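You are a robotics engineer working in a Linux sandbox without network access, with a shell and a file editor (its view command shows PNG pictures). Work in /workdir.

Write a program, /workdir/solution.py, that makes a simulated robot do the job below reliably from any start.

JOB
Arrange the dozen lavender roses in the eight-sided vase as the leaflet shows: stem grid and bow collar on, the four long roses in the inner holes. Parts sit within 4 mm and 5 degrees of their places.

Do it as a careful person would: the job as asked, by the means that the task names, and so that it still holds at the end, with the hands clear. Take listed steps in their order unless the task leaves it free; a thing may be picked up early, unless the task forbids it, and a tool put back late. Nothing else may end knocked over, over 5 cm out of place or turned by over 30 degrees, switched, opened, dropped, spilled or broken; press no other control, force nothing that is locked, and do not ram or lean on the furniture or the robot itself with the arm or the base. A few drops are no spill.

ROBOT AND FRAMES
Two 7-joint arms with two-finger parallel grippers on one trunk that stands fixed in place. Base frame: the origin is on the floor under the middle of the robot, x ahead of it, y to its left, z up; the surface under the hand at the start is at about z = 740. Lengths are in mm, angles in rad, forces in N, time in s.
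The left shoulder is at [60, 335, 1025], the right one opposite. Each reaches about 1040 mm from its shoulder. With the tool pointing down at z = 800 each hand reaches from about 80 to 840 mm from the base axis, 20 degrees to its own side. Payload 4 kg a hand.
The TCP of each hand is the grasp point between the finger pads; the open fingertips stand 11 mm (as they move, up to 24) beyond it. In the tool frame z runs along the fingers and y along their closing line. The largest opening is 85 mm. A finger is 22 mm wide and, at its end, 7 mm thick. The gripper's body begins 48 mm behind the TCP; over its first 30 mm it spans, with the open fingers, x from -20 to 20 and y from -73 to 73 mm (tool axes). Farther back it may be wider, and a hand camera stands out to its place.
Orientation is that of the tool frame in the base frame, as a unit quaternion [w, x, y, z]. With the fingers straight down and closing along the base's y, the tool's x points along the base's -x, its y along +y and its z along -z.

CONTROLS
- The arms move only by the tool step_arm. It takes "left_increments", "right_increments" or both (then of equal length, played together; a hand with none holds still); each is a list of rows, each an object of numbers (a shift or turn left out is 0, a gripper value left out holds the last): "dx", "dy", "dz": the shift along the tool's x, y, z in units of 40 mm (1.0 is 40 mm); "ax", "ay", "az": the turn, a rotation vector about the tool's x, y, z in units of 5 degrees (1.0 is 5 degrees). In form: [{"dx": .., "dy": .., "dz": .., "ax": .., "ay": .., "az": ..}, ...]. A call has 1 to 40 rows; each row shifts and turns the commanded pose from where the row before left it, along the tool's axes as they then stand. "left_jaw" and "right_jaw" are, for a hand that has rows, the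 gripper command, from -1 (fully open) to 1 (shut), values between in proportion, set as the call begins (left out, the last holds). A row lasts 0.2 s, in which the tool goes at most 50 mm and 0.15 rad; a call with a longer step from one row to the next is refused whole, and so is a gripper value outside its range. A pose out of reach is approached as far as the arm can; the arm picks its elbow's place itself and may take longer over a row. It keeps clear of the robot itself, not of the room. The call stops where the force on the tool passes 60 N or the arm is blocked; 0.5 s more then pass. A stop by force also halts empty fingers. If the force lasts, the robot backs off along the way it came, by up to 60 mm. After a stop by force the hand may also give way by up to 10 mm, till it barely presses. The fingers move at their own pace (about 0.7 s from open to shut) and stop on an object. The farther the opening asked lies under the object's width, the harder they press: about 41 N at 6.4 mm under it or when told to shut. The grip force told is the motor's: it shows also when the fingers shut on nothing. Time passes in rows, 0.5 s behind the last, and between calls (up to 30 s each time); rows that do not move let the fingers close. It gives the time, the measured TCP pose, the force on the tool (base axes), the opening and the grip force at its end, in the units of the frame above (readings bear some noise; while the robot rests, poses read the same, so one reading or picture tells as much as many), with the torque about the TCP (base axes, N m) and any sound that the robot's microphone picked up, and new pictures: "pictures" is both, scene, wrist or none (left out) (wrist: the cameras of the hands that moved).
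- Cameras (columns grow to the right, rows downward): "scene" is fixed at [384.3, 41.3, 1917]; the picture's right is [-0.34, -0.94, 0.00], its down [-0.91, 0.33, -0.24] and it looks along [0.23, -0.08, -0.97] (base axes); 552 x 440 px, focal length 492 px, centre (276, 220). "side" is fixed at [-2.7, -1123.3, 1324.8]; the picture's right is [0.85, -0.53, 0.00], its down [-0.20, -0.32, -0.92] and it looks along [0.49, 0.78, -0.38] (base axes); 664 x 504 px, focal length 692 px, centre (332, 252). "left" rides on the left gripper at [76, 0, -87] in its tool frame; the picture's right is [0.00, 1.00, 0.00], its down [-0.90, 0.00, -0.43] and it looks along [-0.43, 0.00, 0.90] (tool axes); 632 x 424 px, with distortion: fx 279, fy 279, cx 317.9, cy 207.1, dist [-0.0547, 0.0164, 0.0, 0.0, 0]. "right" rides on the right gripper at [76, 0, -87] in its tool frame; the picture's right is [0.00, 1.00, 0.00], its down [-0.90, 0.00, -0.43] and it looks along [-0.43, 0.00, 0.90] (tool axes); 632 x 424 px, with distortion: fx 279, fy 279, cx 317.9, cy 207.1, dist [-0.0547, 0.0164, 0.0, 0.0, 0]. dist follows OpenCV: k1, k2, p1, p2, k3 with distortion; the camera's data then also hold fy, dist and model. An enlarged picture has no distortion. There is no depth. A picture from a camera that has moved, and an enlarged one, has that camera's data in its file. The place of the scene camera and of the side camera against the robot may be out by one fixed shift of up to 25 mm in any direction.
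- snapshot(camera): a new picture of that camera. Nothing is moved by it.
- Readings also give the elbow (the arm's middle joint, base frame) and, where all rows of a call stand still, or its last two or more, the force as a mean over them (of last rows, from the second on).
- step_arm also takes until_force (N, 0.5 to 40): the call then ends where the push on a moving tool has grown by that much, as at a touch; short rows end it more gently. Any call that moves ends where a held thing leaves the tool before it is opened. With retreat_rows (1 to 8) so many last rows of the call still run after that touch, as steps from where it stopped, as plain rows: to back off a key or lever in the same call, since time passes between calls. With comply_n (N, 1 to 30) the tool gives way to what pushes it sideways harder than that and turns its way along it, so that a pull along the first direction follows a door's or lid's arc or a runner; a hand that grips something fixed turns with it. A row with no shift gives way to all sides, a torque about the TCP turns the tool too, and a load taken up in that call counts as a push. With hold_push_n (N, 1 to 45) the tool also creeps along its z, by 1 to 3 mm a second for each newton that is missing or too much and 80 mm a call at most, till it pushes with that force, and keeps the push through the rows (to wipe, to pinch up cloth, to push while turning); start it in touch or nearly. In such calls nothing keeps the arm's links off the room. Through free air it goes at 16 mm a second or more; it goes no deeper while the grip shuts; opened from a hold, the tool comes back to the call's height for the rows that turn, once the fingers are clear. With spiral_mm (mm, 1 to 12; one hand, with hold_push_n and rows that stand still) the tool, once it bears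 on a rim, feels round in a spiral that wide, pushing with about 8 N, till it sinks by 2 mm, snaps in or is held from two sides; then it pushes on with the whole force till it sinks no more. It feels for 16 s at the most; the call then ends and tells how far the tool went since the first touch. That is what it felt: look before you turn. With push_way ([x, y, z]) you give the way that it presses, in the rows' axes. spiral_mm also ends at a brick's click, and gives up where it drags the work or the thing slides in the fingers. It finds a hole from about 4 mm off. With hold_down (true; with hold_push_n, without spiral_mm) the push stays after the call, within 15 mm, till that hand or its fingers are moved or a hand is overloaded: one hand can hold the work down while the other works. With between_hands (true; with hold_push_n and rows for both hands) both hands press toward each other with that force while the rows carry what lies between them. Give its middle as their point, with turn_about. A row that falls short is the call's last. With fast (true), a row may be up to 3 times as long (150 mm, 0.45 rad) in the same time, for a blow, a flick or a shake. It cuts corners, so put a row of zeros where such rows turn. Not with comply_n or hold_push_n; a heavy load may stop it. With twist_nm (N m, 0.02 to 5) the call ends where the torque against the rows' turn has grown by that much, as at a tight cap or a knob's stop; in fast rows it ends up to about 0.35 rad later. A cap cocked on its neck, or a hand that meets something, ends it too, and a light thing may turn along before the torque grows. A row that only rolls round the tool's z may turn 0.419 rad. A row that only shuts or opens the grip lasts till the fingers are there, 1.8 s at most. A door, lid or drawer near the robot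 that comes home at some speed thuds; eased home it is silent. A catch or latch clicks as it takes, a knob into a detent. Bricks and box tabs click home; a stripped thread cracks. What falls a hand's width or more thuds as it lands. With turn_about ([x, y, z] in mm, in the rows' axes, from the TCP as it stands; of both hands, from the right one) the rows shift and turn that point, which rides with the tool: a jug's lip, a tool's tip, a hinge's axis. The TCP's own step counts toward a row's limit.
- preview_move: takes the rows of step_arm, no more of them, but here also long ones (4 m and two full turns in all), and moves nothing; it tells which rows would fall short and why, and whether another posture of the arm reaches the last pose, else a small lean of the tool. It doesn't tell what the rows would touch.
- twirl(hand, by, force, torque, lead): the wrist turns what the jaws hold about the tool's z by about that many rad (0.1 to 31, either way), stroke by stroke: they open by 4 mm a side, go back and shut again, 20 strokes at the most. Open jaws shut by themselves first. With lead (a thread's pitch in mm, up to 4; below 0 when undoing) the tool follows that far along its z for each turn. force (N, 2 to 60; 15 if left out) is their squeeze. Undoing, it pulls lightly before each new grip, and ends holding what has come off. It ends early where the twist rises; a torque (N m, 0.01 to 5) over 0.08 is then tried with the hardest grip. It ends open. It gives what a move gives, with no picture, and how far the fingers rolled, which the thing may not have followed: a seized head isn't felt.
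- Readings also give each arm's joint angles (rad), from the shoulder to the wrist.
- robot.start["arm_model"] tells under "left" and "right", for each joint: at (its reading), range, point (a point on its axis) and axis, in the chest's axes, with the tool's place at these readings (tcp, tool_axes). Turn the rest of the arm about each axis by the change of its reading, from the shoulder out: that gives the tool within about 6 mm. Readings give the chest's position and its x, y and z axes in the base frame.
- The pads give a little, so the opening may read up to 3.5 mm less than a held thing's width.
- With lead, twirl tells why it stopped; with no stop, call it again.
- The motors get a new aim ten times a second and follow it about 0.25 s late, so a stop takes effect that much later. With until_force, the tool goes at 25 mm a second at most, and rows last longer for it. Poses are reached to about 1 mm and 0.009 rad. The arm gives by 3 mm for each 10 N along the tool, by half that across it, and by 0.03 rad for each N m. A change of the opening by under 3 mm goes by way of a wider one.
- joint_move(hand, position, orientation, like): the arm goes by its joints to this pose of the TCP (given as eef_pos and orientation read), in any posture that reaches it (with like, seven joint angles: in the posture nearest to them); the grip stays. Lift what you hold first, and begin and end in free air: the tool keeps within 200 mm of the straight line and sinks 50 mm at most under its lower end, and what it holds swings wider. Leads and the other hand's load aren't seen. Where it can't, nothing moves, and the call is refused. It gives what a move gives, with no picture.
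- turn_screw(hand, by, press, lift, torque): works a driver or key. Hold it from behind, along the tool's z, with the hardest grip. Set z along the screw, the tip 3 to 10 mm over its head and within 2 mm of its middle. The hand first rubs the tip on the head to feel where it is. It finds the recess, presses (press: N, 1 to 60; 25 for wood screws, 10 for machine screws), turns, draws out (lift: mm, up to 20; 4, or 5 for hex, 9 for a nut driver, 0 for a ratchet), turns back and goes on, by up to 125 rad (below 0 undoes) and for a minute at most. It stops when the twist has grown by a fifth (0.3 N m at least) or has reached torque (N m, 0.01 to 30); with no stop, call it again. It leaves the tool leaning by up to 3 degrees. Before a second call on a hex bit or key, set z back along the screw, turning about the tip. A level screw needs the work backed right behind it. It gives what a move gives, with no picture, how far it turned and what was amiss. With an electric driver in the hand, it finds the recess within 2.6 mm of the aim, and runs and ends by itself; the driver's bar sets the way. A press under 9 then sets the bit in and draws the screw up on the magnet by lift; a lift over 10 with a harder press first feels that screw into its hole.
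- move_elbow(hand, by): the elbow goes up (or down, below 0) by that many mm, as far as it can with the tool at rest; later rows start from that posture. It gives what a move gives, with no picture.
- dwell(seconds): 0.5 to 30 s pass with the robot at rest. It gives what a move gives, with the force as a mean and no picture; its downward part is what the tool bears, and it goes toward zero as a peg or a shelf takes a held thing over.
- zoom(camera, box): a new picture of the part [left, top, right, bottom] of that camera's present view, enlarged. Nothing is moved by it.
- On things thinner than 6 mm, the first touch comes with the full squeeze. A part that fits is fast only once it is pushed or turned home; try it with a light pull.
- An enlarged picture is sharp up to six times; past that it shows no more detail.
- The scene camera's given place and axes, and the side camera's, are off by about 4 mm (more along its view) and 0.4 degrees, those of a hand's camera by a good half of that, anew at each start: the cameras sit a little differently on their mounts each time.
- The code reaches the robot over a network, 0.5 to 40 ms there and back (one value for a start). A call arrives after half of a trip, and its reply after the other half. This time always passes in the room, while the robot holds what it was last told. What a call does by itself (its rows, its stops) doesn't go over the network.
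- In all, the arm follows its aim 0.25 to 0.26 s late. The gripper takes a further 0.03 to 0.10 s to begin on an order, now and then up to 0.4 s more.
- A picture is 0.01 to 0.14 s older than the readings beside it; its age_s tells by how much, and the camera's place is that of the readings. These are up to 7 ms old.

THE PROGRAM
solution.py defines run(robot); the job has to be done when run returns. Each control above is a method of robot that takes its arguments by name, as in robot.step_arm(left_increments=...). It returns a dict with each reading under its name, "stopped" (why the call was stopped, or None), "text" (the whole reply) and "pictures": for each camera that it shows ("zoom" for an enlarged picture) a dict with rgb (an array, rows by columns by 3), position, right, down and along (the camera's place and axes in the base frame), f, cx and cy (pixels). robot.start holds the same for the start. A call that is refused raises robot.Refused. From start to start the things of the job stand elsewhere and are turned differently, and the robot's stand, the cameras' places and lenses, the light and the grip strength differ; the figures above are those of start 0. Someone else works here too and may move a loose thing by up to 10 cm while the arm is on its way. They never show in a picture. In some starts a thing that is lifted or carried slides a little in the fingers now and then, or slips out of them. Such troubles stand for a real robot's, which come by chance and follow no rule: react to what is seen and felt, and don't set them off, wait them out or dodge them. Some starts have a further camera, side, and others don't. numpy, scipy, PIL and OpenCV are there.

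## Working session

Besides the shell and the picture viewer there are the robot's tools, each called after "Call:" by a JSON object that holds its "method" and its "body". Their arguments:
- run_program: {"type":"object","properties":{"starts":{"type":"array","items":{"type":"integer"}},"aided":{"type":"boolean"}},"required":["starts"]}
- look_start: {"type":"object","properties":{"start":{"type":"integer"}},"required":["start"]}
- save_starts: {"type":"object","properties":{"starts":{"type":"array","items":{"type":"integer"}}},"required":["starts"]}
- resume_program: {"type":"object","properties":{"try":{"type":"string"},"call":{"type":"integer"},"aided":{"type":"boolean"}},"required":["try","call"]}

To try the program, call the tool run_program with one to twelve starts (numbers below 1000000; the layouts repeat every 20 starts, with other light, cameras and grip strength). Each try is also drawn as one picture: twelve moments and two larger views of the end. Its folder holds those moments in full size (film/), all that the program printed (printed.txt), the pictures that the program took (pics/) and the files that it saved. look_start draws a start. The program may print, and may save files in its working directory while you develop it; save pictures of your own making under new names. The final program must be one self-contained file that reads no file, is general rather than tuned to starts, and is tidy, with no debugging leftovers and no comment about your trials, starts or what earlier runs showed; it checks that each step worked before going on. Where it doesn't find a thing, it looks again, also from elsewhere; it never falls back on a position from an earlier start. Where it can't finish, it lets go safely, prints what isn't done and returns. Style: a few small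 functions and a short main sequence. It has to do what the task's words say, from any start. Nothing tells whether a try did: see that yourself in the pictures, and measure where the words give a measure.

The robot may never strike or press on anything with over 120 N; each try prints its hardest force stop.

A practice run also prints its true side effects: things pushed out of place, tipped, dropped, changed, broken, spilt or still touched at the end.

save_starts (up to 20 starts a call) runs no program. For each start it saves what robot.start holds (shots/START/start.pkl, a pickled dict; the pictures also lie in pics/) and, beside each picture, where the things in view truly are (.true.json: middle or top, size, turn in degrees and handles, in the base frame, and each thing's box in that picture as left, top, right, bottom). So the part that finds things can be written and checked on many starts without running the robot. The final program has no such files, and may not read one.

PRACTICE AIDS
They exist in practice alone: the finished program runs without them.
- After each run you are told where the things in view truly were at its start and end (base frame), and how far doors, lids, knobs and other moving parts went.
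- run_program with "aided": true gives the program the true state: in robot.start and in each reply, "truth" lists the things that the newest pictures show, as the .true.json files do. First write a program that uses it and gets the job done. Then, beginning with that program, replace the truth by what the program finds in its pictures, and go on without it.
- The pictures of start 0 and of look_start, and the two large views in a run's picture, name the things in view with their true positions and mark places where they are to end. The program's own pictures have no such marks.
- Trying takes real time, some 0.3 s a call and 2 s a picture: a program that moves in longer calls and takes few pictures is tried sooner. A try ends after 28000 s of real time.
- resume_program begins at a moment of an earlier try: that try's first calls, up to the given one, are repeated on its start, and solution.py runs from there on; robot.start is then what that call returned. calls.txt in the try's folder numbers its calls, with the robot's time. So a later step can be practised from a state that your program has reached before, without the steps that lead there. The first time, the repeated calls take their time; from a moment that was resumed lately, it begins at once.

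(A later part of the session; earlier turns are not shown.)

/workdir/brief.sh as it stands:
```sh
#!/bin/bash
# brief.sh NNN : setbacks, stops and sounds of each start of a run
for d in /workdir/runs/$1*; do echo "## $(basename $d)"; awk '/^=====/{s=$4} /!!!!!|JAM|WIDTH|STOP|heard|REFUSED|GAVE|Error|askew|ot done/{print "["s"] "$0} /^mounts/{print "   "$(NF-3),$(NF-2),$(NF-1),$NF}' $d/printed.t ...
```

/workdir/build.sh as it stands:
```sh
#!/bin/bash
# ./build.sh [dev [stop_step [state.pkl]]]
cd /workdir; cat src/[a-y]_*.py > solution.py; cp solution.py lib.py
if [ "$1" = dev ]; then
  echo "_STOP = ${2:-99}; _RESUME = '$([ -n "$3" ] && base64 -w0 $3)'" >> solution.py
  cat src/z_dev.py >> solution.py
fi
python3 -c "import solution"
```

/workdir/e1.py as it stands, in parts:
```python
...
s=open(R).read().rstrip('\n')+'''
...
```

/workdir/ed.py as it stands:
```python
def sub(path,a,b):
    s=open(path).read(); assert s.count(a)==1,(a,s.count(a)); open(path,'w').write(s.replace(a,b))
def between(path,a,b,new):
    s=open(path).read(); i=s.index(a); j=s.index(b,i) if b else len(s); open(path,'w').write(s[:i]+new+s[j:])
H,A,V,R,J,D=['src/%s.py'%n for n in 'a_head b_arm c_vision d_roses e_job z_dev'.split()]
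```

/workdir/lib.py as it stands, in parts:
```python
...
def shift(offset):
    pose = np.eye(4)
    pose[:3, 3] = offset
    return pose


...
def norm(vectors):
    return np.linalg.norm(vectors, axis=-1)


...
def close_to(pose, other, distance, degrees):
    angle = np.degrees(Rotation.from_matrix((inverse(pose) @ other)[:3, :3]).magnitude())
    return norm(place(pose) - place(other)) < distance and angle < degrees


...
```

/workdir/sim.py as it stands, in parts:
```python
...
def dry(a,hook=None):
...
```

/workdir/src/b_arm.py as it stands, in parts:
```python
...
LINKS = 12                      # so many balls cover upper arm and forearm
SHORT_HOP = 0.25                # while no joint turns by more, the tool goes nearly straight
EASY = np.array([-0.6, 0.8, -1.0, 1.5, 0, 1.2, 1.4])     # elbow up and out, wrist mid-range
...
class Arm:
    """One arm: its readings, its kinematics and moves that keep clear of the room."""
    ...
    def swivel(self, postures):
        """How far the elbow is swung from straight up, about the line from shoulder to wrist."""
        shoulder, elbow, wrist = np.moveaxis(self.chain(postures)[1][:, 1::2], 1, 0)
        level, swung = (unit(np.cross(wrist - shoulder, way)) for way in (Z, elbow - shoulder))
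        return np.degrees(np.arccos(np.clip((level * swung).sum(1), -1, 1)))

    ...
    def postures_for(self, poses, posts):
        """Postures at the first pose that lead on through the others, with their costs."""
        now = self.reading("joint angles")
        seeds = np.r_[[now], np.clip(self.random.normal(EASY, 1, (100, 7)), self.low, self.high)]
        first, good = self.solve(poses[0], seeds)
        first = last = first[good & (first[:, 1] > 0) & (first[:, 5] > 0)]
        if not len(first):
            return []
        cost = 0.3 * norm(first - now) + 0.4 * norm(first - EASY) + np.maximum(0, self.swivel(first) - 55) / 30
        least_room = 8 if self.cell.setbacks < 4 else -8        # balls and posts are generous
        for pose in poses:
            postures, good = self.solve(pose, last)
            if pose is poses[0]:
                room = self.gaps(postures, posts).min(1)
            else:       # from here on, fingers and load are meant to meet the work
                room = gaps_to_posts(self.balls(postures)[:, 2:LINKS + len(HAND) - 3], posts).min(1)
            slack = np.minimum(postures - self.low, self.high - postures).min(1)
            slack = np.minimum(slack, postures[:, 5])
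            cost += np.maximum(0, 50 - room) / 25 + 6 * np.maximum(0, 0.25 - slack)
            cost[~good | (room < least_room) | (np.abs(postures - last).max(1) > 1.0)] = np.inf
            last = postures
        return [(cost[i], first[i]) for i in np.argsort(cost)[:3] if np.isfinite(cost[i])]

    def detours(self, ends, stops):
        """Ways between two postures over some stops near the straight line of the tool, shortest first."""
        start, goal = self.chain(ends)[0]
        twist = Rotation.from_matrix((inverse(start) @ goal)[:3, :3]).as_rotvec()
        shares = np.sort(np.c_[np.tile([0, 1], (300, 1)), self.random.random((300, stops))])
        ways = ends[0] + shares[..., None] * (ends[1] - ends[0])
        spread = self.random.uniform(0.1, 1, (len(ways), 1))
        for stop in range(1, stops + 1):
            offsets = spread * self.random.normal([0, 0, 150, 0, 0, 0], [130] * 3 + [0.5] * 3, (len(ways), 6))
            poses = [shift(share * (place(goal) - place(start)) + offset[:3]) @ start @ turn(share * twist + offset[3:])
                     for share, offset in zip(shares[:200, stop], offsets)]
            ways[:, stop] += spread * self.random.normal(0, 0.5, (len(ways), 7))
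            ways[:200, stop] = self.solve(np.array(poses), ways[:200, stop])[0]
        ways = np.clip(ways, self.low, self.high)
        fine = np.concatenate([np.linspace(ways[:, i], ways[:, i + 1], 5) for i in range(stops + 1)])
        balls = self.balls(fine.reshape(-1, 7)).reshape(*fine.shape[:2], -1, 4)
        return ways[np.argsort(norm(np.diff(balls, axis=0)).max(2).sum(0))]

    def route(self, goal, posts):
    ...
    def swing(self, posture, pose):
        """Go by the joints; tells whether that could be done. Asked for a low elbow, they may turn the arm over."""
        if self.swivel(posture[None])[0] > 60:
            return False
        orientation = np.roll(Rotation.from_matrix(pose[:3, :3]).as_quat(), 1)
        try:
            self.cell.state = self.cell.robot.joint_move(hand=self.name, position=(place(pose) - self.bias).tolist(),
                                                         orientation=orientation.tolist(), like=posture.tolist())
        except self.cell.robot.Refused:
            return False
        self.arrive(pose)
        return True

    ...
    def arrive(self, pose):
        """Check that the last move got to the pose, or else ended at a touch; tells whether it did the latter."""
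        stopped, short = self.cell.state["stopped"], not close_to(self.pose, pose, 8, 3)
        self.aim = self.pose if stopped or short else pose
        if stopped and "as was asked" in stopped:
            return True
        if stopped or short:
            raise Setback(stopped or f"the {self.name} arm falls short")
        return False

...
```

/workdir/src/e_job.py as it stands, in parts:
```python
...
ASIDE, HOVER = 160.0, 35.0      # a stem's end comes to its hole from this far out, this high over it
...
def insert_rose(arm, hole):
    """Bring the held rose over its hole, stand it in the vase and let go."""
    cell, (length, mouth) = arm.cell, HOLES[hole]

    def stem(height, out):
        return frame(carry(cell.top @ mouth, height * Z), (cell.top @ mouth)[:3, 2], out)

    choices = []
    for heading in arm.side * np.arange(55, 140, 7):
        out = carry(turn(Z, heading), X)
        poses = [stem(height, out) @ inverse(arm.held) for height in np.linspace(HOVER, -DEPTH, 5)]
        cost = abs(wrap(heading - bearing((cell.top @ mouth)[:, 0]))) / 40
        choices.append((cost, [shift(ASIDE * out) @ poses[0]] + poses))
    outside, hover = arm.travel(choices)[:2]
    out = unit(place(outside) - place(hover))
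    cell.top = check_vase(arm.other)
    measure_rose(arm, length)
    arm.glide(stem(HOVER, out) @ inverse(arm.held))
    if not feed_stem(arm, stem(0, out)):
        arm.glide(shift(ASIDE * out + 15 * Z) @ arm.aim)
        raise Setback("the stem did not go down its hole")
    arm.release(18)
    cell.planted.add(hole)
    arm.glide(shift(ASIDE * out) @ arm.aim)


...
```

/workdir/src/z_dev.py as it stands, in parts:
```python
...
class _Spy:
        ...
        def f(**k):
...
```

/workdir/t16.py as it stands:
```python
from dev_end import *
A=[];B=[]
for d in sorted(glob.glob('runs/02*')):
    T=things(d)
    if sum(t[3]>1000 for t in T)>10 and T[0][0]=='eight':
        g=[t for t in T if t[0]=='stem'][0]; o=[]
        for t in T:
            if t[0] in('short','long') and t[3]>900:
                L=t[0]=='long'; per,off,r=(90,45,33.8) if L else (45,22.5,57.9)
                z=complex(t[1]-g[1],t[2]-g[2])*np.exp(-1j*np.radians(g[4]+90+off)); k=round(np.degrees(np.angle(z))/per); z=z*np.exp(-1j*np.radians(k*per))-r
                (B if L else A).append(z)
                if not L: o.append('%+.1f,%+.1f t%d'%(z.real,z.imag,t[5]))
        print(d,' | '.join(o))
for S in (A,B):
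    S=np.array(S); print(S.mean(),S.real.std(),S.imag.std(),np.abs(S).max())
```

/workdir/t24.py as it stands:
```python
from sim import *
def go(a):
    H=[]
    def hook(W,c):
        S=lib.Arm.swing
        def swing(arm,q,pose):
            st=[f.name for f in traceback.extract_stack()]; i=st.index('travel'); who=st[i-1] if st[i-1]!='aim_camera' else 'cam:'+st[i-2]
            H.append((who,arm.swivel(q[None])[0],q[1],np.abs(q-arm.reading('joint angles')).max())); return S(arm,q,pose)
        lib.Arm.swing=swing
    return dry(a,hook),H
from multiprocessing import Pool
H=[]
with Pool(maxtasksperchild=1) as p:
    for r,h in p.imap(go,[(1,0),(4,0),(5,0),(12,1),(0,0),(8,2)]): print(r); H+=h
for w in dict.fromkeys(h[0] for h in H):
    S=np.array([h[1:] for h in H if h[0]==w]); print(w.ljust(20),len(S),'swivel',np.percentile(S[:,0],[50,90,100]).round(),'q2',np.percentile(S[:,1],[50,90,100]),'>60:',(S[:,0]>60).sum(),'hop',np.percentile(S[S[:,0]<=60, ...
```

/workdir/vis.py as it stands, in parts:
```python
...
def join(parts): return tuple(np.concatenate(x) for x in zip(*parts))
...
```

```bash
cd /workdir && cat > /tmp/e.py <<'EOF'
import sys; sys.path.insert(0,'/workdir')
from ed import *
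sub(J,'''        choices.append((cost, [shift(ASIDE * out) @ poses[0]] + poses))''','''        choices.append((cost, [shift(ASIDE * out) @ poses[0], *poses, shift(ASIDE * out) @ poses[-1]]))''')
sub(A,'''        return ways[np.argsort(norm(np.diff(balls, axis=0)).max(2).sum(0))]
''','''        swivels = self.swivel(fine.reshape(-1, 7)).reshape(fine.shape[:2]).max(0)
        return ways[np.argsort(norm(np.diff(balls, axis=0)).max(2).sum(0) + 15 * np.maximum(swivels, LOW_ELBOW))]
''')
sub(A,'np.maximum(0, self.swivel(first) - 55) / 30\n','np.maximum(0, self.swivel(first) - 55) / 30\n'.replace('55','LOW_ELBOW'))
sub(A,'''        cost = 0.3 * norm(first - now) + 0.4 * norm(first - EASY) + np''','''        cost = 0.3 * norm(first - now) + 0.4 * norm(first - EASY)
        cost += np''')
sub(A,'[0] > 60:','[0] > LOW_ELBOW + 5:')
sub(A,'''SHORT_HOP = 0.25 ''','''LOW_ELBOW = 55                  # from this swivel on
SHORT_HOP = 0.25 ''')
EOF
python3 /tmp/e.py && ./build.sh && time python3 t24.py
```

```text
1/0 [441. 143.] t=754.1 cpu=89 14:left arm finds no clear wa@plant_rose>insert_rose x4
4/0 [550.  90.] t=773.2 cpu=87 13:left arm finds no clear wa@plant_rose>insert_rose x4 | 13:left arm falls short@insert_rose>glide x2 | 14:left arm falls short@insert_rose>glide x1
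5/0 [450.  40.] t=652.0 cpu=105 14:left arm finds no clear wa@plant_rose>insert_rose x12 | Not done: 'g' and what follows it; 11 of 12 roses are in the vase. x1
12/1 [450. -10.] t=661.7 cpu=91 1:left arm finds no clear wa@fit_grid>set_down x1 | 14:left arm finds no clear wa@plant_rose>insert_rose x12 | Not done: 'g' and what follows it; 11 of 12 roses are in the vase. x1
0/0 [550. -10.] t=672.6 cpu=104 14:left arm finds no clear wa@plant_rose>insert_rose x12 | Not done: 'g' and what follows it; 11 of 12 roses are in the vase. x1
8/2 [450.  90.] t=625.0 cpu=111 11:left arm finds no clear wa@plant_rose>insert_rose x4 | 12:left arm finds no clear wa@plant_rose>insert_rose x1 | 13:left arm finds no clear wa@plant_rose>insert_rose x12 | Not done: 'g' and what follows it; 10 of 12 roses are in the vase. x1
park                 68 swivel [11. 48. 54.] q2 [0.3  0.55 0.66] >60: 0 hop [0.86 1.04 1.08]
cam:measure_part     98 swivel [30. 43. 49.] q2 [0.51 0.94 1.16] >60: 0 hop [0.62 0.88 1.05]
cam:calibrate        124 swivel [32. 51. 76.] q2 [0.65 0.82 1.14] >60: 3 hop [0.7  0.97 1.09]
pick_part            23 swivel [27. 36. 37.] q2 [0.94 1.14 1.22] >60: 0 hop [0.75 0.94 1.1 ]
cam:set_down         20 swivel [ 8. 40. 55.] q2 [0.28 0.47 0.62] >60: 0 hop [0.76 1.07 1.07]
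set_down             74 swivel [26. 46. 80.] q2 [0.64 0.97 1.23] >60: 3 hop [0.56 0.68 0.7 ]
cam:seek_rose        121 swivel [ 28.  42. 164.] q2 [0.57 0.84 1.21] >60: 4 hop [0.76 1.01 1.09]
cam:stand_watch      172 swivel [26. 49. 72.] q2 [0.34 0.63 0.94] >60: 5 hop [0.   0.95 1.29]
seek_rose            143 swivel [17. 45. 71.] q2 [0.7  0.9  1.15] >60: 1 hop [0.75 0.83 1.07]
insert_rose          256 swivel [ 45.  57. 161.] q2 [0.77 1.01 1.59] >60: 19 hop [0.54 0.66 0.7 ]
cam:askew_blooms     19 swivel [40. 54. 67.] q2 [0.39 0.45 0.89] >60: 1 hop [0.81 1.   1.11]
straighten_rose      10 swivel [54. 64. 66.] q2 [0.64 0.83 0.89] >60: 2 hop [0.75 0.95 1.01]
real	5m7.405s
user	9m49.777s
sys	0m0.703s
```

```bash
cd /workdir && cat > /tmp/e.py <<'EOF'
import sys; sys.path.insert(0,'/workdir')
from ed import *
sub(J,'''        choices.append((cost, [shift(ASIDE * out) @ poses[0], *poses, shift(ASIDE * out) @ poses[-1]]))''','''        choices.append((cost, [shift(ASIDE * out) @ poses[0]] + poses))''')
sub(A,'close_to(self.pose, pose, 8, 3)','close_to(self.pose, pose, 8, 5)')
EOF
python3 /tmp/e.py && ./build.sh && cat > t29.py <<'EOF'
from sim import *
def go(a):
    H=[]
    def hook(W,c):
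        F=lib.Arm.follow
        def follow(arm,way,pose,hop):
            if hop>.3:
                way=np.array(way); fine=np.concatenate([np.linspace(a,b,6) for a,b in zip(way,way[1:])]); s=arm.swivel(fine)
                if s[1:].max()>85:
                    st=[f.name for f in traceback.extract_stack()]; i=st.index('travel')
                    H.append(f"{st[i-2:i]} {arm.name} planted {len(c.planted)} {s.round()}\n{way.round(2)}")
            return F(arm,way,pose,hop)
        lib.Arm.follow=follow
    return dry(a,hook),H
from multiprocessing import Pool
with Pool(maxtasksperchild=1) as p:
    for r,h in p.imap(go,[(1,0),(4,0),(5,0),(12,1)]): print(r); print('\n'.join(h))
EOF
time python3 t29.py
```

```text
1/0 [441. 143.] t=742.6 cpu=101 6:right arm falls short@insert_rose>glide x1 | 11:left arm falls short@follow>glide x1

4/0 [550.  90.] t=761.2 cpu=94 7:right arm falls short@insert_rose>glide x1

5/0 [450.  40.] t=737.8 cpu=94 
['plant_rose', 'insert_rose'] right planted 4 [  7.  21.  34.  48.  61.  75.  75.  91. 106. 121. 135. 147.]
[[ 0.15  0.54 -0.21  1.69  0.16  0.89 -0.42]
 [-1.66  0.83 -2.2   1.96  0.33  1.    0.11]
 [-0.78  1.54 -2.7   2.14  1.14  0.87 -0.16]]
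['seek_rose', 'aim_camera'] right planted 5 [108.  92.  76.  62.  49.  37.]
[[-1.16  1.81 -1.76  2.35  0.79  0.4   0.9 ]
 [-0.3   0.59 -1.03  1.19  0.42  1.56  0.95]]
12/1 [450. -10.] t=751.4 cpu=81 1:left arm finds no clear wa@fit_grid>set_down x1

real	3m12.554s
user	6m12.103s
sys	0m0.620s
```

```bash
cd /workdir && cat > /tmp/e.py <<'EOF'
import sys; sys.path.insert(0,'/workdir')
from ed import *
sub(A,'first[good & (first[:, 1] > 0) & (first[:, 5] > 0)]','first[good & (first[:, 1] > 0) & (first[:, 5] > 0) & (self.swivel(first) < 90)]')
EOF
python3 /tmp/e.py && ./build.sh && time python3 sim.py 5,0,3,8,11 0,3
```

```text
5/0 [450.  40.] t=731.9 cpu=86 
0/0 [550. -10.] t=750.3 cpu=82 
3/0 [500.  90.] t=750.7 cpu=80 7:right arm falls short@insert_rose>glide x1
8/0 [450.  90.] t=737.5 cpu=84 2:left arm finds no clear wa@fit_collar>set_down x1 | 7:right arm falls short@insert_rose>glide x1
11/0 [455.  40.] t=729.0 cpu=78 
5/3 [450.  40.] t=738.0 cpu=76 7:right arm falls short@insert_rose>glide x1
0/3 [550. -10.] t=776.3 cpu=86 2:left arm finds no clear wa@fit_collar>pick_part x2
3/3 [500.  90.] t=767.4 cpu=72 7:right arm falls short@insert_rose>glide x1
8/3 [450.  90.] t=742.6 cpu=76 7:right arm falls short@insert_rose>glide x1 | 11:left arm falls short@follow>glide x1 | 14:rose lay too near the vase@g>plant_rose x1
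11/3 [455.  40.] t=743.9 cpu=66 14:rose lay too near the vase@g>plant_rose x1
real	6m39.317s
user	13m8.445s
sys	0m0.931s
```

```bash
cd /workdir && ./build.sh dev
```

```text
(no output)
```

Call:
{"method": "run_program", "body": {"starts": [105,120,143,168,192]}}

```text
start 105: the program ran to its end; ended at 1192 s after 644 calls; force stops 0; side effects: none; picture: runs/032_start105/film.png
truly, at the start (base frame, mm): eight-sided vase middle [450.0, 40.0, 840.0], turned -68.0 degrees; stem grid middle [292.0, 40.0, 774.0], turned -68.0 degrees; bow collar middle [630.0, 40.0, 755.0], turned 90.0 degrees; long lavender rose middle [596.0, 412.0, 754.0], turned 180.0 degrees; long lavender rose middle [596.0, 323.0, 754.0], turned 180.0 degrees; long lavender rose middle [596.0, -243.0, 754.0], turned 180.0 degrees; long lavender rose middle [595.0, -332.0, 754.0], turned 180.0 degrees; short lavender rose middle [474.0, 368.0, 754.0], turned 0.0 degrees; short lavender rose middle [474.0, 278.0, 754.0], turned 0.0 degrees; short lavender rose middle [474.0, 218.0, 754.0], turned 0.0 degrees; short lavender rose middle [474.0, 158.0, 754.0], turned 0.0 degrees; short lavender rose middle [474.0, -78.0, 754.0], turned 0.0 degrees; short lavender rose middle [474.0, -138.0, 754.0], turned 0.0 degrees; short lavender rose middle [474.0, -198.0, 754.0], turned 0.0 degrees; short lavender rose middle [474.0, -288.0, 754.0], turned 0.0 degrees
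truly, at the end (base frame, mm): eight-sided vase middle [448.0, 91.0, 840.0], turned -69.0 degrees; stem grid middle [449.0, 90.0, 938.0], turned -69.0 degrees; bow collar middle [443.0, 89.0, 933.0], turned -69.0 degrees; long lavender rose middle [464.0, 124.0, 1109.0], turned -98.0 degrees; long lavender rose middle [416.0, 108.0, 1108.0], turned -97.0 degrees; long lavender rose middle [483.0, 75.0, 1109.0], turned 112.0 degrees; long lavender rose middle [433.0, 59.0, 1109.0], turned 88.0 degrees; short lavender rose middle [492.0, 131.0, 1007.0], turned -90.0 degrees; short lavender rose middle [508.0, 88.0, 1007.0], turned -104.0 degrees; short lavender rose middle [408.0, 133.0, 1007.0], turned -67.0 degrees; short lavender rose middle [451.0, 149.0, 1007.0], turned -77.0 degrees; short lavender rose middle [490.0, 48.0, 1007.0], turned 101.0 degrees; short lavender rose middle [390.0, 92.0, 1007.0], turned 82.0 degrees; short lavender rose middle [406.0, 49.0, 1007.0], turned 98.0 degrees; short lavender rose middle [448.0, 31.0, 1007.0], turned 90.0 degrees; folded baby t-shirt middle [463.0, -508.0, 775.0], turned -90.0 degrees

start 120: the program ran to its end; ended at 980 s after 542 calls; force stops 0; side effects: none; picture: runs/032_start120/film.png
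truly, at the start (base frame, mm): eight-sided vase middle [550.0, -10.0, 840.0], turned -68.0 degrees; stem grid middle [391.0, -12.0, 774.0], turned -70.0 degrees; bow collar middle [730.0, -10.0, 755.0], turned 90.0 degrees; long lavender rose middle [696.0, 362.0, 754.0], turned 180.0 degrees; long lavender rose middle [696.0, 273.0, 754.0], turned 180.0 degrees; long lavender rose middle [696.0, -293.0, 754.0], turned 180.0 degrees; long lavender rose middle [695.0, -382.0, 754.0], turned 180.0 degrees; short lavender rose middle [574.0, 318.0, 754.0], turned 0.0 degrees; short lavender rose middle [574.0, 228.0, 754.0], turned 0.0 degrees; short lavender rose middle [574.0, 168.0, 754.0], turned 0.0 degrees; short lavender rose middle [574.0, 108.0, 754.0], turned 0.0 degrees; short lavender rose middle [574.0, -128.0, 754.0], turned 0.0 degrees; short lavender rose middle [574.0, -188.0, 754.0], turned 0.0 degrees; short lavender rose middle [574.0, -248.0, 754.0], turned 0.0 degrees; short lavender rose middle [574.0, -338.0, 754.0], turned 0.0 degrees
truly, at the end (base frame, mm): eight-sided vase middle [550.0, -10.0, 840.0], turned -67.0 degrees; stem grid middle [551.0, -12.0, 938.0], turned -67.0 degrees; bow collar middle [545.0, -13.0, 933.0], turned -65.0 degrees; long lavender rose middle [566.0, 21.0, 1109.0], turned -97.0 degrees; long lavender rose middle [518.0, 1.0, 1109.0], turned -83.0 degrees; long lavender rose middle [584.0, -25.0, 1109.0], turned 96.0 degrees; long lavender rose middle [540.0, -45.0, 1109.0], turned 76.0 degrees; short lavender rose middle [508.0, 30.0, 1007.0], turned -90.0 degrees; short lavender rose middle [610.0, -11.0, 1007.0], turned -97.0 degrees; short lavender rose middle [592.0, 31.0, 1007.0], turned -96.0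 degrees; short lavender rose middle [550.0, 48.0, 1007.0], turned -64.0 degrees; short lavender rose middle [551.0, -71.0, 1007.0], turned 66.0 degrees; short lavender rose middle [593.0, -53.0, 1007.0], turned 90.0 degrees; short lavender rose middle [492.0, -12.0, 1007.0], turned 84.0 degrees; short lavender rose middle [509.0, -54.0, 1007.0], turned 85.0 degrees; folded baby t-shirt middle [563.0, -558.0, 775.0], turned -90.0 degrees

start 143: the program ran to its end; ended at 986 s after 543 calls; force stops 0; side effects: none; picture: runs/032_start143/film.png
truly, at the start (base frame, mm): eight-sided vase middle [500.0, 90.0, 840.0], turned -68.0 degrees; stem grid middle [340.0, 88.0, 774.0], turned -71.0 degrees; bow collar middle [680.0, 90.0, 755.0], turned 90.0 degrees; long lavender rose middle [646.0, 462.0, 754.0], turned 180.0 degrees; long lavender rose middle [646.0, 373.0, 754.0], turned 180.0 degrees; long lavender rose middle [646.0, -193.0, 754.0], turned 180.0 degrees; long lavender rose middle [646.0, -282.0, 754.0], turned 180.0 degrees; short lavender rose middle [524.0, 418.0, 754.0], turned 0.0 degrees; short lavender rose middle [524.0, 328.0, 754.0], turned 0.0 degrees; short lavender rose middle [524.0, 268.0, 754.0], turned 0.0 degrees; short lavender rose middle [524.0, 208.0, 754.0], turned 0.0 degrees; short lavender rose middle [524.0, -28.0, 754.0], turned 0.0 degrees; short lavender rose middle [524.0, -88.0, 754.0], turned 0.0 degrees; short lavender rose middle [524.0, -148.0, 754.0], turned 0.0 degrees; short lavender rose middle [524.0, -238.0, 754.0], turned 0.0 degrees; folded baby t-shirt middle [513.0, -458.0, 775.0], turned -90.0 degrees
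truly, at the end (base frame, mm): eight-sided vase middle [500.0, 90.0, 840.0], turned -68.0 degrees; stem grid middle [500.0, 89.0, 938.0], turned -68.0 degrees; bow collar middle [493.0, 87.0, 933.0], turned -65.0 degrees; long lavender rose middle [515.0, 121.0, 1109.0], turned -96.0 degrees; long lavender rose middle [467.0, 100.0, 1109.0], turned -75.0 degrees; long lavender rose middle [531.0, 74.0, 1109.0], turned 104.0 degrees; long lavender rose middle [487.0, 58.0, 1109.0], turned 82.0 degrees; short lavender rose middle [458.0, 130.0, 1007.0], turned -84.0 degrees; short lavender rose middle [559.0, 88.0, 1007.0], turned -97.0 degrees; short lavender rose middle [542.0, 130.0, 1007.0], turned -89.0 degrees; short lavender rose middle [500.0, 148.0, 1007.0], turned -66.0 degrees; short lavender rose middle [500.0, 30.0, 1007.0], turned 64.0 degrees; short lavender rose middle [542.0, 47.0, 1007.0], turned 103.0 degrees; short lavender rose middle [441.0, 89.0, 1007.0], turned 82.0 degrees; short lavender rose middle [458.0, 48.0, 1007.0], turned 91.0 degrees; folded baby t-shirt middle [513.0, -458.0, 775.0], turned -90.0 degrees

start 168: the program ran to its end; ended at 1268 s after 678 calls; force stops 0; side effects: none; picture: runs/032_start168/film.png
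truly, at the start (base frame, mm): eight-sided vase middle [450.0, 90.0, 840.0], turned -68.0 degrees; stem grid middle [282.0, 90.0, 774.0], turned -69.0 degrees; bow collar middle [630.0, 90.0, 755.0], turned 90.0 degrees; long lavender rose middle [596.0, 462.0, 754.0], turned 180.0 degrees; long lavender rose middle [596.0, 373.0, 754.0], turned 180.0 degrees; long lavender rose middle [596.0, -193.0, 754.0], turned 180.0 degrees; long lavender rose middle [596.0, -282.0, 754.0], turned 180.0 degrees; short lavender rose middle [474.0, 418.0, 754.0], turned 0.0 degrees; short lavender rose middle [474.0, 328.0, 754.0], turned 0.0 degrees; short lavender rose middle [474.0, 268.0, 754.0], turned 0.0 degrees; short lavender rose middle [474.0, 208.0, 754.0], turned 0.0 degrees; short lavender rose middle [474.0, -28.0, 754.0], turned 0.0 degrees; short lavender rose middle [474.0, -88.0, 754.0], turned 0.0 degrees; short lavender rose middle [474.0, -148.0, 754.0], turned 0.0 degrees; short lavender rose middle [474.0, -238.0, 754.0], turned 0.0 degrees
truly, at the end (base frame, mm): eight-sided vase middle [450.0, 90.0, 840.0], turned -68.0 degrees; stem grid middle [451.0, 90.0, 938.0], turned -70.0 degrees; bow collar middle [444.0, 86.0, 933.0], turned -69.0 degrees; long lavender rose middle [467.0, 122.0, 1109.0], turned -97.0 degrees; long lavender rose middle [418.0, 107.0, 1109.0], turned -85.0 degrees; long lavender rose middle [484.0, 72.0, 1108.0], turned 112.0 degrees; long lavender rose middle [434.0, 55.0, 1108.0], turned 93.0 degrees; short lavender rose middle [411.0, 134.0, 1007.0], turned -90.0 degrees; short lavender rose middle [510.0, 87.0, 1007.0], turned -103.0 degrees; short lavender rose middle [495.0, 129.0, 1007.0], turned -96.0 degrees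; short lavender rose middle [455.0, 149.0, 1007.0], turned -19.0 degrees; short lavender rose middle [449.0, 31.0, 1007.0], turned 64.0 degrees; short lavender rose middle [490.0, 46.0, 1007.0], turned 110.0 degrees; short lavender rose middle [392.0, 93.0, 1007.0], turned 84.0 degrees; short lavender rose middle [407.0, 50.0, 1007.0], turned 97.0 degrees; folded baby t-shirt middle [463.0, -458.0, 775.0], turned -90.0 degrees

start 192: the program ran to its end; ended at 1111 s after 612 calls; force stops 0; side effects: none; picture: runs/032_start192/film.png
truly, at the start (base frame, mm): eight-sided vase middle [450.0, -10.0, 840.0], turned -68.0 degrees; stem grid middle [292.0, -10.0, 774.0], turned -68.0 degrees; bow collar middle [630.0, -10.0, 755.0], turned 90.0 degrees; long lavender rose middle [596.0, 362.0, 754.0], turned 180.0 degrees; long lavender rose middle [596.0, 273.0, 754.0], turned 180.0 degrees; long lavender rose middle [596.0, -293.0, 754.0], turned 180.0 degrees; long lavender rose middle [595.0, -382.0, 754.0], turned 180.0 degrees; short lavender rose middle [474.0, 318.0, 754.0], turned 0.0 degrees; short lavender rose middle [474.0, 228.0, 754.0], turned 0.0 degrees; short lavender rose middle [474.0, 168.0, 754.0], turned 0.0 degrees; short lavender rose middle [474.0, 108.0, 754.0], turned 0.0 degrees; short lavender rose middle [474.0, -128.0, 754.0], turned 0.0 degrees; short lavender rose middle [474.0, -188.0, 754.0], turned 0.0 degrees; short lavender rose middle [474.0, -248.0, 754.0], turned 0.0 degrees; short lavender rose middle [474.0, -338.0, 754.0], turned 0.0 degrees
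truly, at the end (base frame, mm): eight-sided vase middle [450.0, -10.0, 840.0], turned -68.0 degrees; stem grid middle [451.0, -12.0, 938.0], turned -68.0 degrees; bow collar middle [444.0, -15.0, 933.0], turned -66.0 degrees; long lavender rose middle [465.0, 22.0, 1109.0], turned -103.0 degrees; long lavender rose middle [418.0, 4.0, 1109.0], turned -91.0 degrees; long lavender rose middle [483.0, -26.0, 1109.0], turned 104.0 degrees; long lavender rose middle [436.0, -45.0, 1109.0], turned 82.0 degrees; short lavender rose middle [409.0, 30.0, 1007.0], turned -90.0 degrees; short lavender rose middle [510.0, -11.0, 1007.0], turned -111.0 degrees; short lavender rose middle [493.0, 29.0, 1007.0], turned -104.0 degrees; short lavender rose middle [452.0, 47.0, 1007.0], turned -70.0 degrees; short lavender rose middle [451.0, -71.0, 1007.0], turned 66.0 degrees; short lavender rose middle [493.0, -53.0, 1007.0], turned 97.0 degrees; short lavender rose middle [392.0, -11.0, 1007.0], turned 80.0 degrees; short lavender rose middle [408.0, -53.0, 1007.0], turned 90.0 degrees; folded baby t-shirt middle [463.0, -558.0, 775.0], turned -90.0 degrees
```

```bash
cd /workdir; python3 dev_end.py 032; python3 t16.py 032; ./brief.sh 032; for d in runs/032*; do echo $d; grep -h -e bloom_offset -e straighten $d/printed.txt | cut -c1-100; done
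```

```text
runs/022_start1 +1.2,+0.8 t9 | +1.6,-0.2 t9 | +0.7,-0.3 t9 | -0.2,+0.2 t8 | +1.6,-0.2 t9 | +0.6,-0.5 t9 | +1.1,+0.7 t9 | +1.6,-0.7 t9
runs/025_start0 +1.1,-0.5 t9 | +1.1,+0.5 t9 | +0.8,+0.2 t8 | +1.5,-0.5 t9 | +1.1,+1.5 t9 | +1.5,+0.9 t9 | +1.1,+0.5 t9 | +0.8,+0.2 t9
runs/025_start12 +1.5,-0.5 t9 | +1.1,+0.5 t8 | +1.5,-0.5 t9 | +1.1,-0.5 t9 | +1.1,+0.5 t9 | +1.5,+0.9 t9 | +1.1,-0.5 t9 | +0.8,+0.2 t9
runs/029_start10 +0.1,+0.9 t8 | +1.1,+0.5 t9 | +0.8,+0.2 t9 | +1.1,-0.5 t9 | +1.1,+0.5 t9 | +0.8,+0.2 t9 | +1.1,-0.5 t9 | +0.8,+0.2 t9
runs/029_start11 +0.3,+0.6 t9 | +0.6,+0.7 t9 | +1.5,-0.1 t9 | +1.5,+0.1 t9 | +1.5,-0.1 t9 | +0.1,-0.2 t8 | +0.6,-0.4 t9 | +1.5,+0.1 t9
runs/029_start8 +1.5,+0.5 t9 | +1.1,+1.5 t9 | +0.8,-0.2 t9 | +1.1,+0.5 t9 | +1.1,+0.5 t9 | +0.8,-0.2 t9 | +1.1,+0.5 t9 | +0.8,+1.2 t9
(1.0347367035831265+0.19002593425961467j) 0.412717334557449 0.5503310143874179 1.8656586107004185
(2.276951808830962+0.24055074187415118j) 1.5308458128734184 1.6105468908873903 5.149265034719733
## 032_start105
      1 [7] 520/283 !!!!! SETBACK the right arm falls short
      1 [14] 926/509 !!!!! SETBACK the rose lay too near the vase
      1 [15] Not done: 1 of the long roses will not stand quite straight.
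      1    real 1950 cpu 130
644 1192.3 s snapshot
## 032_start120
      1 [2] 188/94 !!!!! SETBACK the left arm finds no clear way
      1 [2] 202/102 !!!!! SETBACK the left arm finds no clear way
      1 [12]    REFUSED joint_move it found no way there; nothing moved
      1    real 1585 cpu 125
541 979.7 s snapshot
## 032_start143
      1 [8]    REFUSED joint_move it found no way there; nothing moved
      1 [12]    REFUSED joint_move it found no way there; nothing moved
      1    real 1583 cpu 113
541 986.2 s snapshot
## 032_start168
      1 [1] 135/66 !!!!! SETBACK the left arm finds no clear way
      1 [7] 528/282 !!!!! SETBACK the right arm falls short
      1 [15] Not done: 3 of the long roses will not stand quite straight.
      1    real 2002 cpu 132
678 1268.0 s snapshot
## 032_start192
      1 [8]    REFUSED joint_move it found no way there; nothing moved
      1 [11]    REFUSED joint_move it found no way there; nothing moved
      1 [12]    REFUSED joint_move it found no way there; nothing moved
      1 [14]     JAM 935/513
      1 [14] 940/519 !!!!! SETBACK the stem did not go down its hole
      1    real 1821 cpu 122
609 1111.1 s snapshot
runs/032_start105
1022/560 bloom_offset  -> [3.7 9.4 0. ]
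1022/560 bloom_offset  -> [-1.8  9.3  0. ]
1022/560 bloom_offset  -> [-4.4  2.5  0. ]
1022/560 bloom_offset  -> [ 7.6 -1.9  0. ]
1040/568 straighten_rose  0 -> None
1057/576 straighten_rose  1 -> None
1079/587 bloom_offset  -> [ 2.8 11.6  0. ]
1079/587 bloom_offset  -> [-12.1   0.7   0. ]
1079/587 bloom_offset  -> [-5.   0.1  0. ]
1079/587 bloom_offset  -> [ 7.5 -4.1  0. ]
1098/598 straighten_rose  0 -> None
1116/606 straighten_rose  1 -> None
1137/617 bloom_offset  -> [0.6 8.2 0. ]
1137/617 bloom_offset  -> [-10.1  11.4   0. ]
1137/617 bloom_offset  -> [-4.4  0.1  0. ]
1137/617 bloom_offset  -> [ 7.8 -4.4  0. ]
1154/625 straighten_rose  1 -> None
1178/638 bloom_offset  -> [-0.1  8.2  0. ]
1178/638 bloom_offset  -> [-8.   8.3  0. ]
1178/638 bloom_offset  -> [-5.   0.1  0. ]
1178/638 bloom_offset  -> [ 7.1 -4.4  0. ]
runs/032_start120
964/535 bloom_offset  -> [4.3 2.1 0. ]
964/535 bloom_offset  -> [-6.4 -2.8  0. ]
964/535 bloom_offset  -> [ 4.1 -5.3  0. ]
964/535 bloom_offset  -> [ 6.2 -2.5  0. ]
runs/032_start143
972/535 bloom_offset  -> [5.1 4.2 0. ]
972/535 bloom_offset  -> [-5.  -5.8  0. ]
972/535 bloom_offset  -> [-0.5  3.4  0. ]
972/535 bloom_offset  -> [ 0.5 -2.9  0. ]
runs/032_start168
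978/534 bloom_offset  -> [-2.7 10.5  0. ]
978/534 bloom_offset  -> [-13.4   5.5   0. ]
978/534 bloom_offset  -> [-8.   5.2  0. ]
978/534 bloom_offset  -> [11.  -3.5  0. ]
998/545 straighten_rose  0 -> None
1016/553 straighten_rose  1 -> None
1035/561 straighten_rose  2 -> None
1053/569 straighten_rose  3 -> None
1084/587 bloom_offset  -> [-4.  10.3  0. ]
1084/587 bloom_offset  -> [-12.6   6.1   0. ]
1084/587 bloom_offset  -> [-5.3 -5.1  0. ]
1084/587 bloom_offset  -> [  8.8 -10.9   0. ]
1104/598 straighten_rose  0 -> None
1121/606 straighten_rose  1 -> None
1142/617 straighten_rose  3 -> None
1169/630 bloom_offset  -> [-2.3 14.1  0. ]
1169/630 bloom_offset  -> [-12.6   6.1   0. ]
1169/630 bloom_offset  -> [-6.9 -6.4  0. ]
1169/630 bloom_offset  -> [ 4.8 -7.1  0. ]
1190/641 straighten_rose  0 -> None
1206/649 straighten_rose  1 -> None
1226/658 straighten_rose  2 -> None
1249/670 bloom_offset  -> [4.6 5.3 0. ]
1249/670 bloom_offset  -> [-6.9  7.1  0. ]
1249/670 bloom_offset  -> [-6.7 -9.4  0. ]
1249/670 bloom_offset  -> [  8.1 -10.2   0. ]
runs/032_start192
981/545 bloom_offset  -> [ 4.4 11.4  0. ]
981/545 bloom_offset  -> [-3.5 11.6  0. ]
981/545 bloom_offset  -> [-1.3  1.6  0. ]
981/545 bloom_offset  -> [5.8 3.3 0. ]
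1002/556 straighten_rose  0 -> None
1020/564 straighten_rose  1 -> None
1040/574 bloom_offset  -> [ 5.2 10.8  0. ]
1040/574 bloom_offset  -> [-12.5   5.    0. ]
1040/574 bloom_offset  -> [-3.8 -4.7  0. ]
1040/574 bloom_offset  -> [ 3.7 -2.7  0. ]
1060/585 straighten_rose  0 -> None
1078/593 straighten_rose  1 -> None
1097/603 bloom_offset  -> [2.3 7.3 0. ]
1097/603 bloom_offset  -> [-6.5  5.3  0. ]
1097/603 bloom_offset  -> [-3.8 -4.8  0. ]
1097/603 bloom_offset  -> [ 3.7 -2.7  0. ]
```

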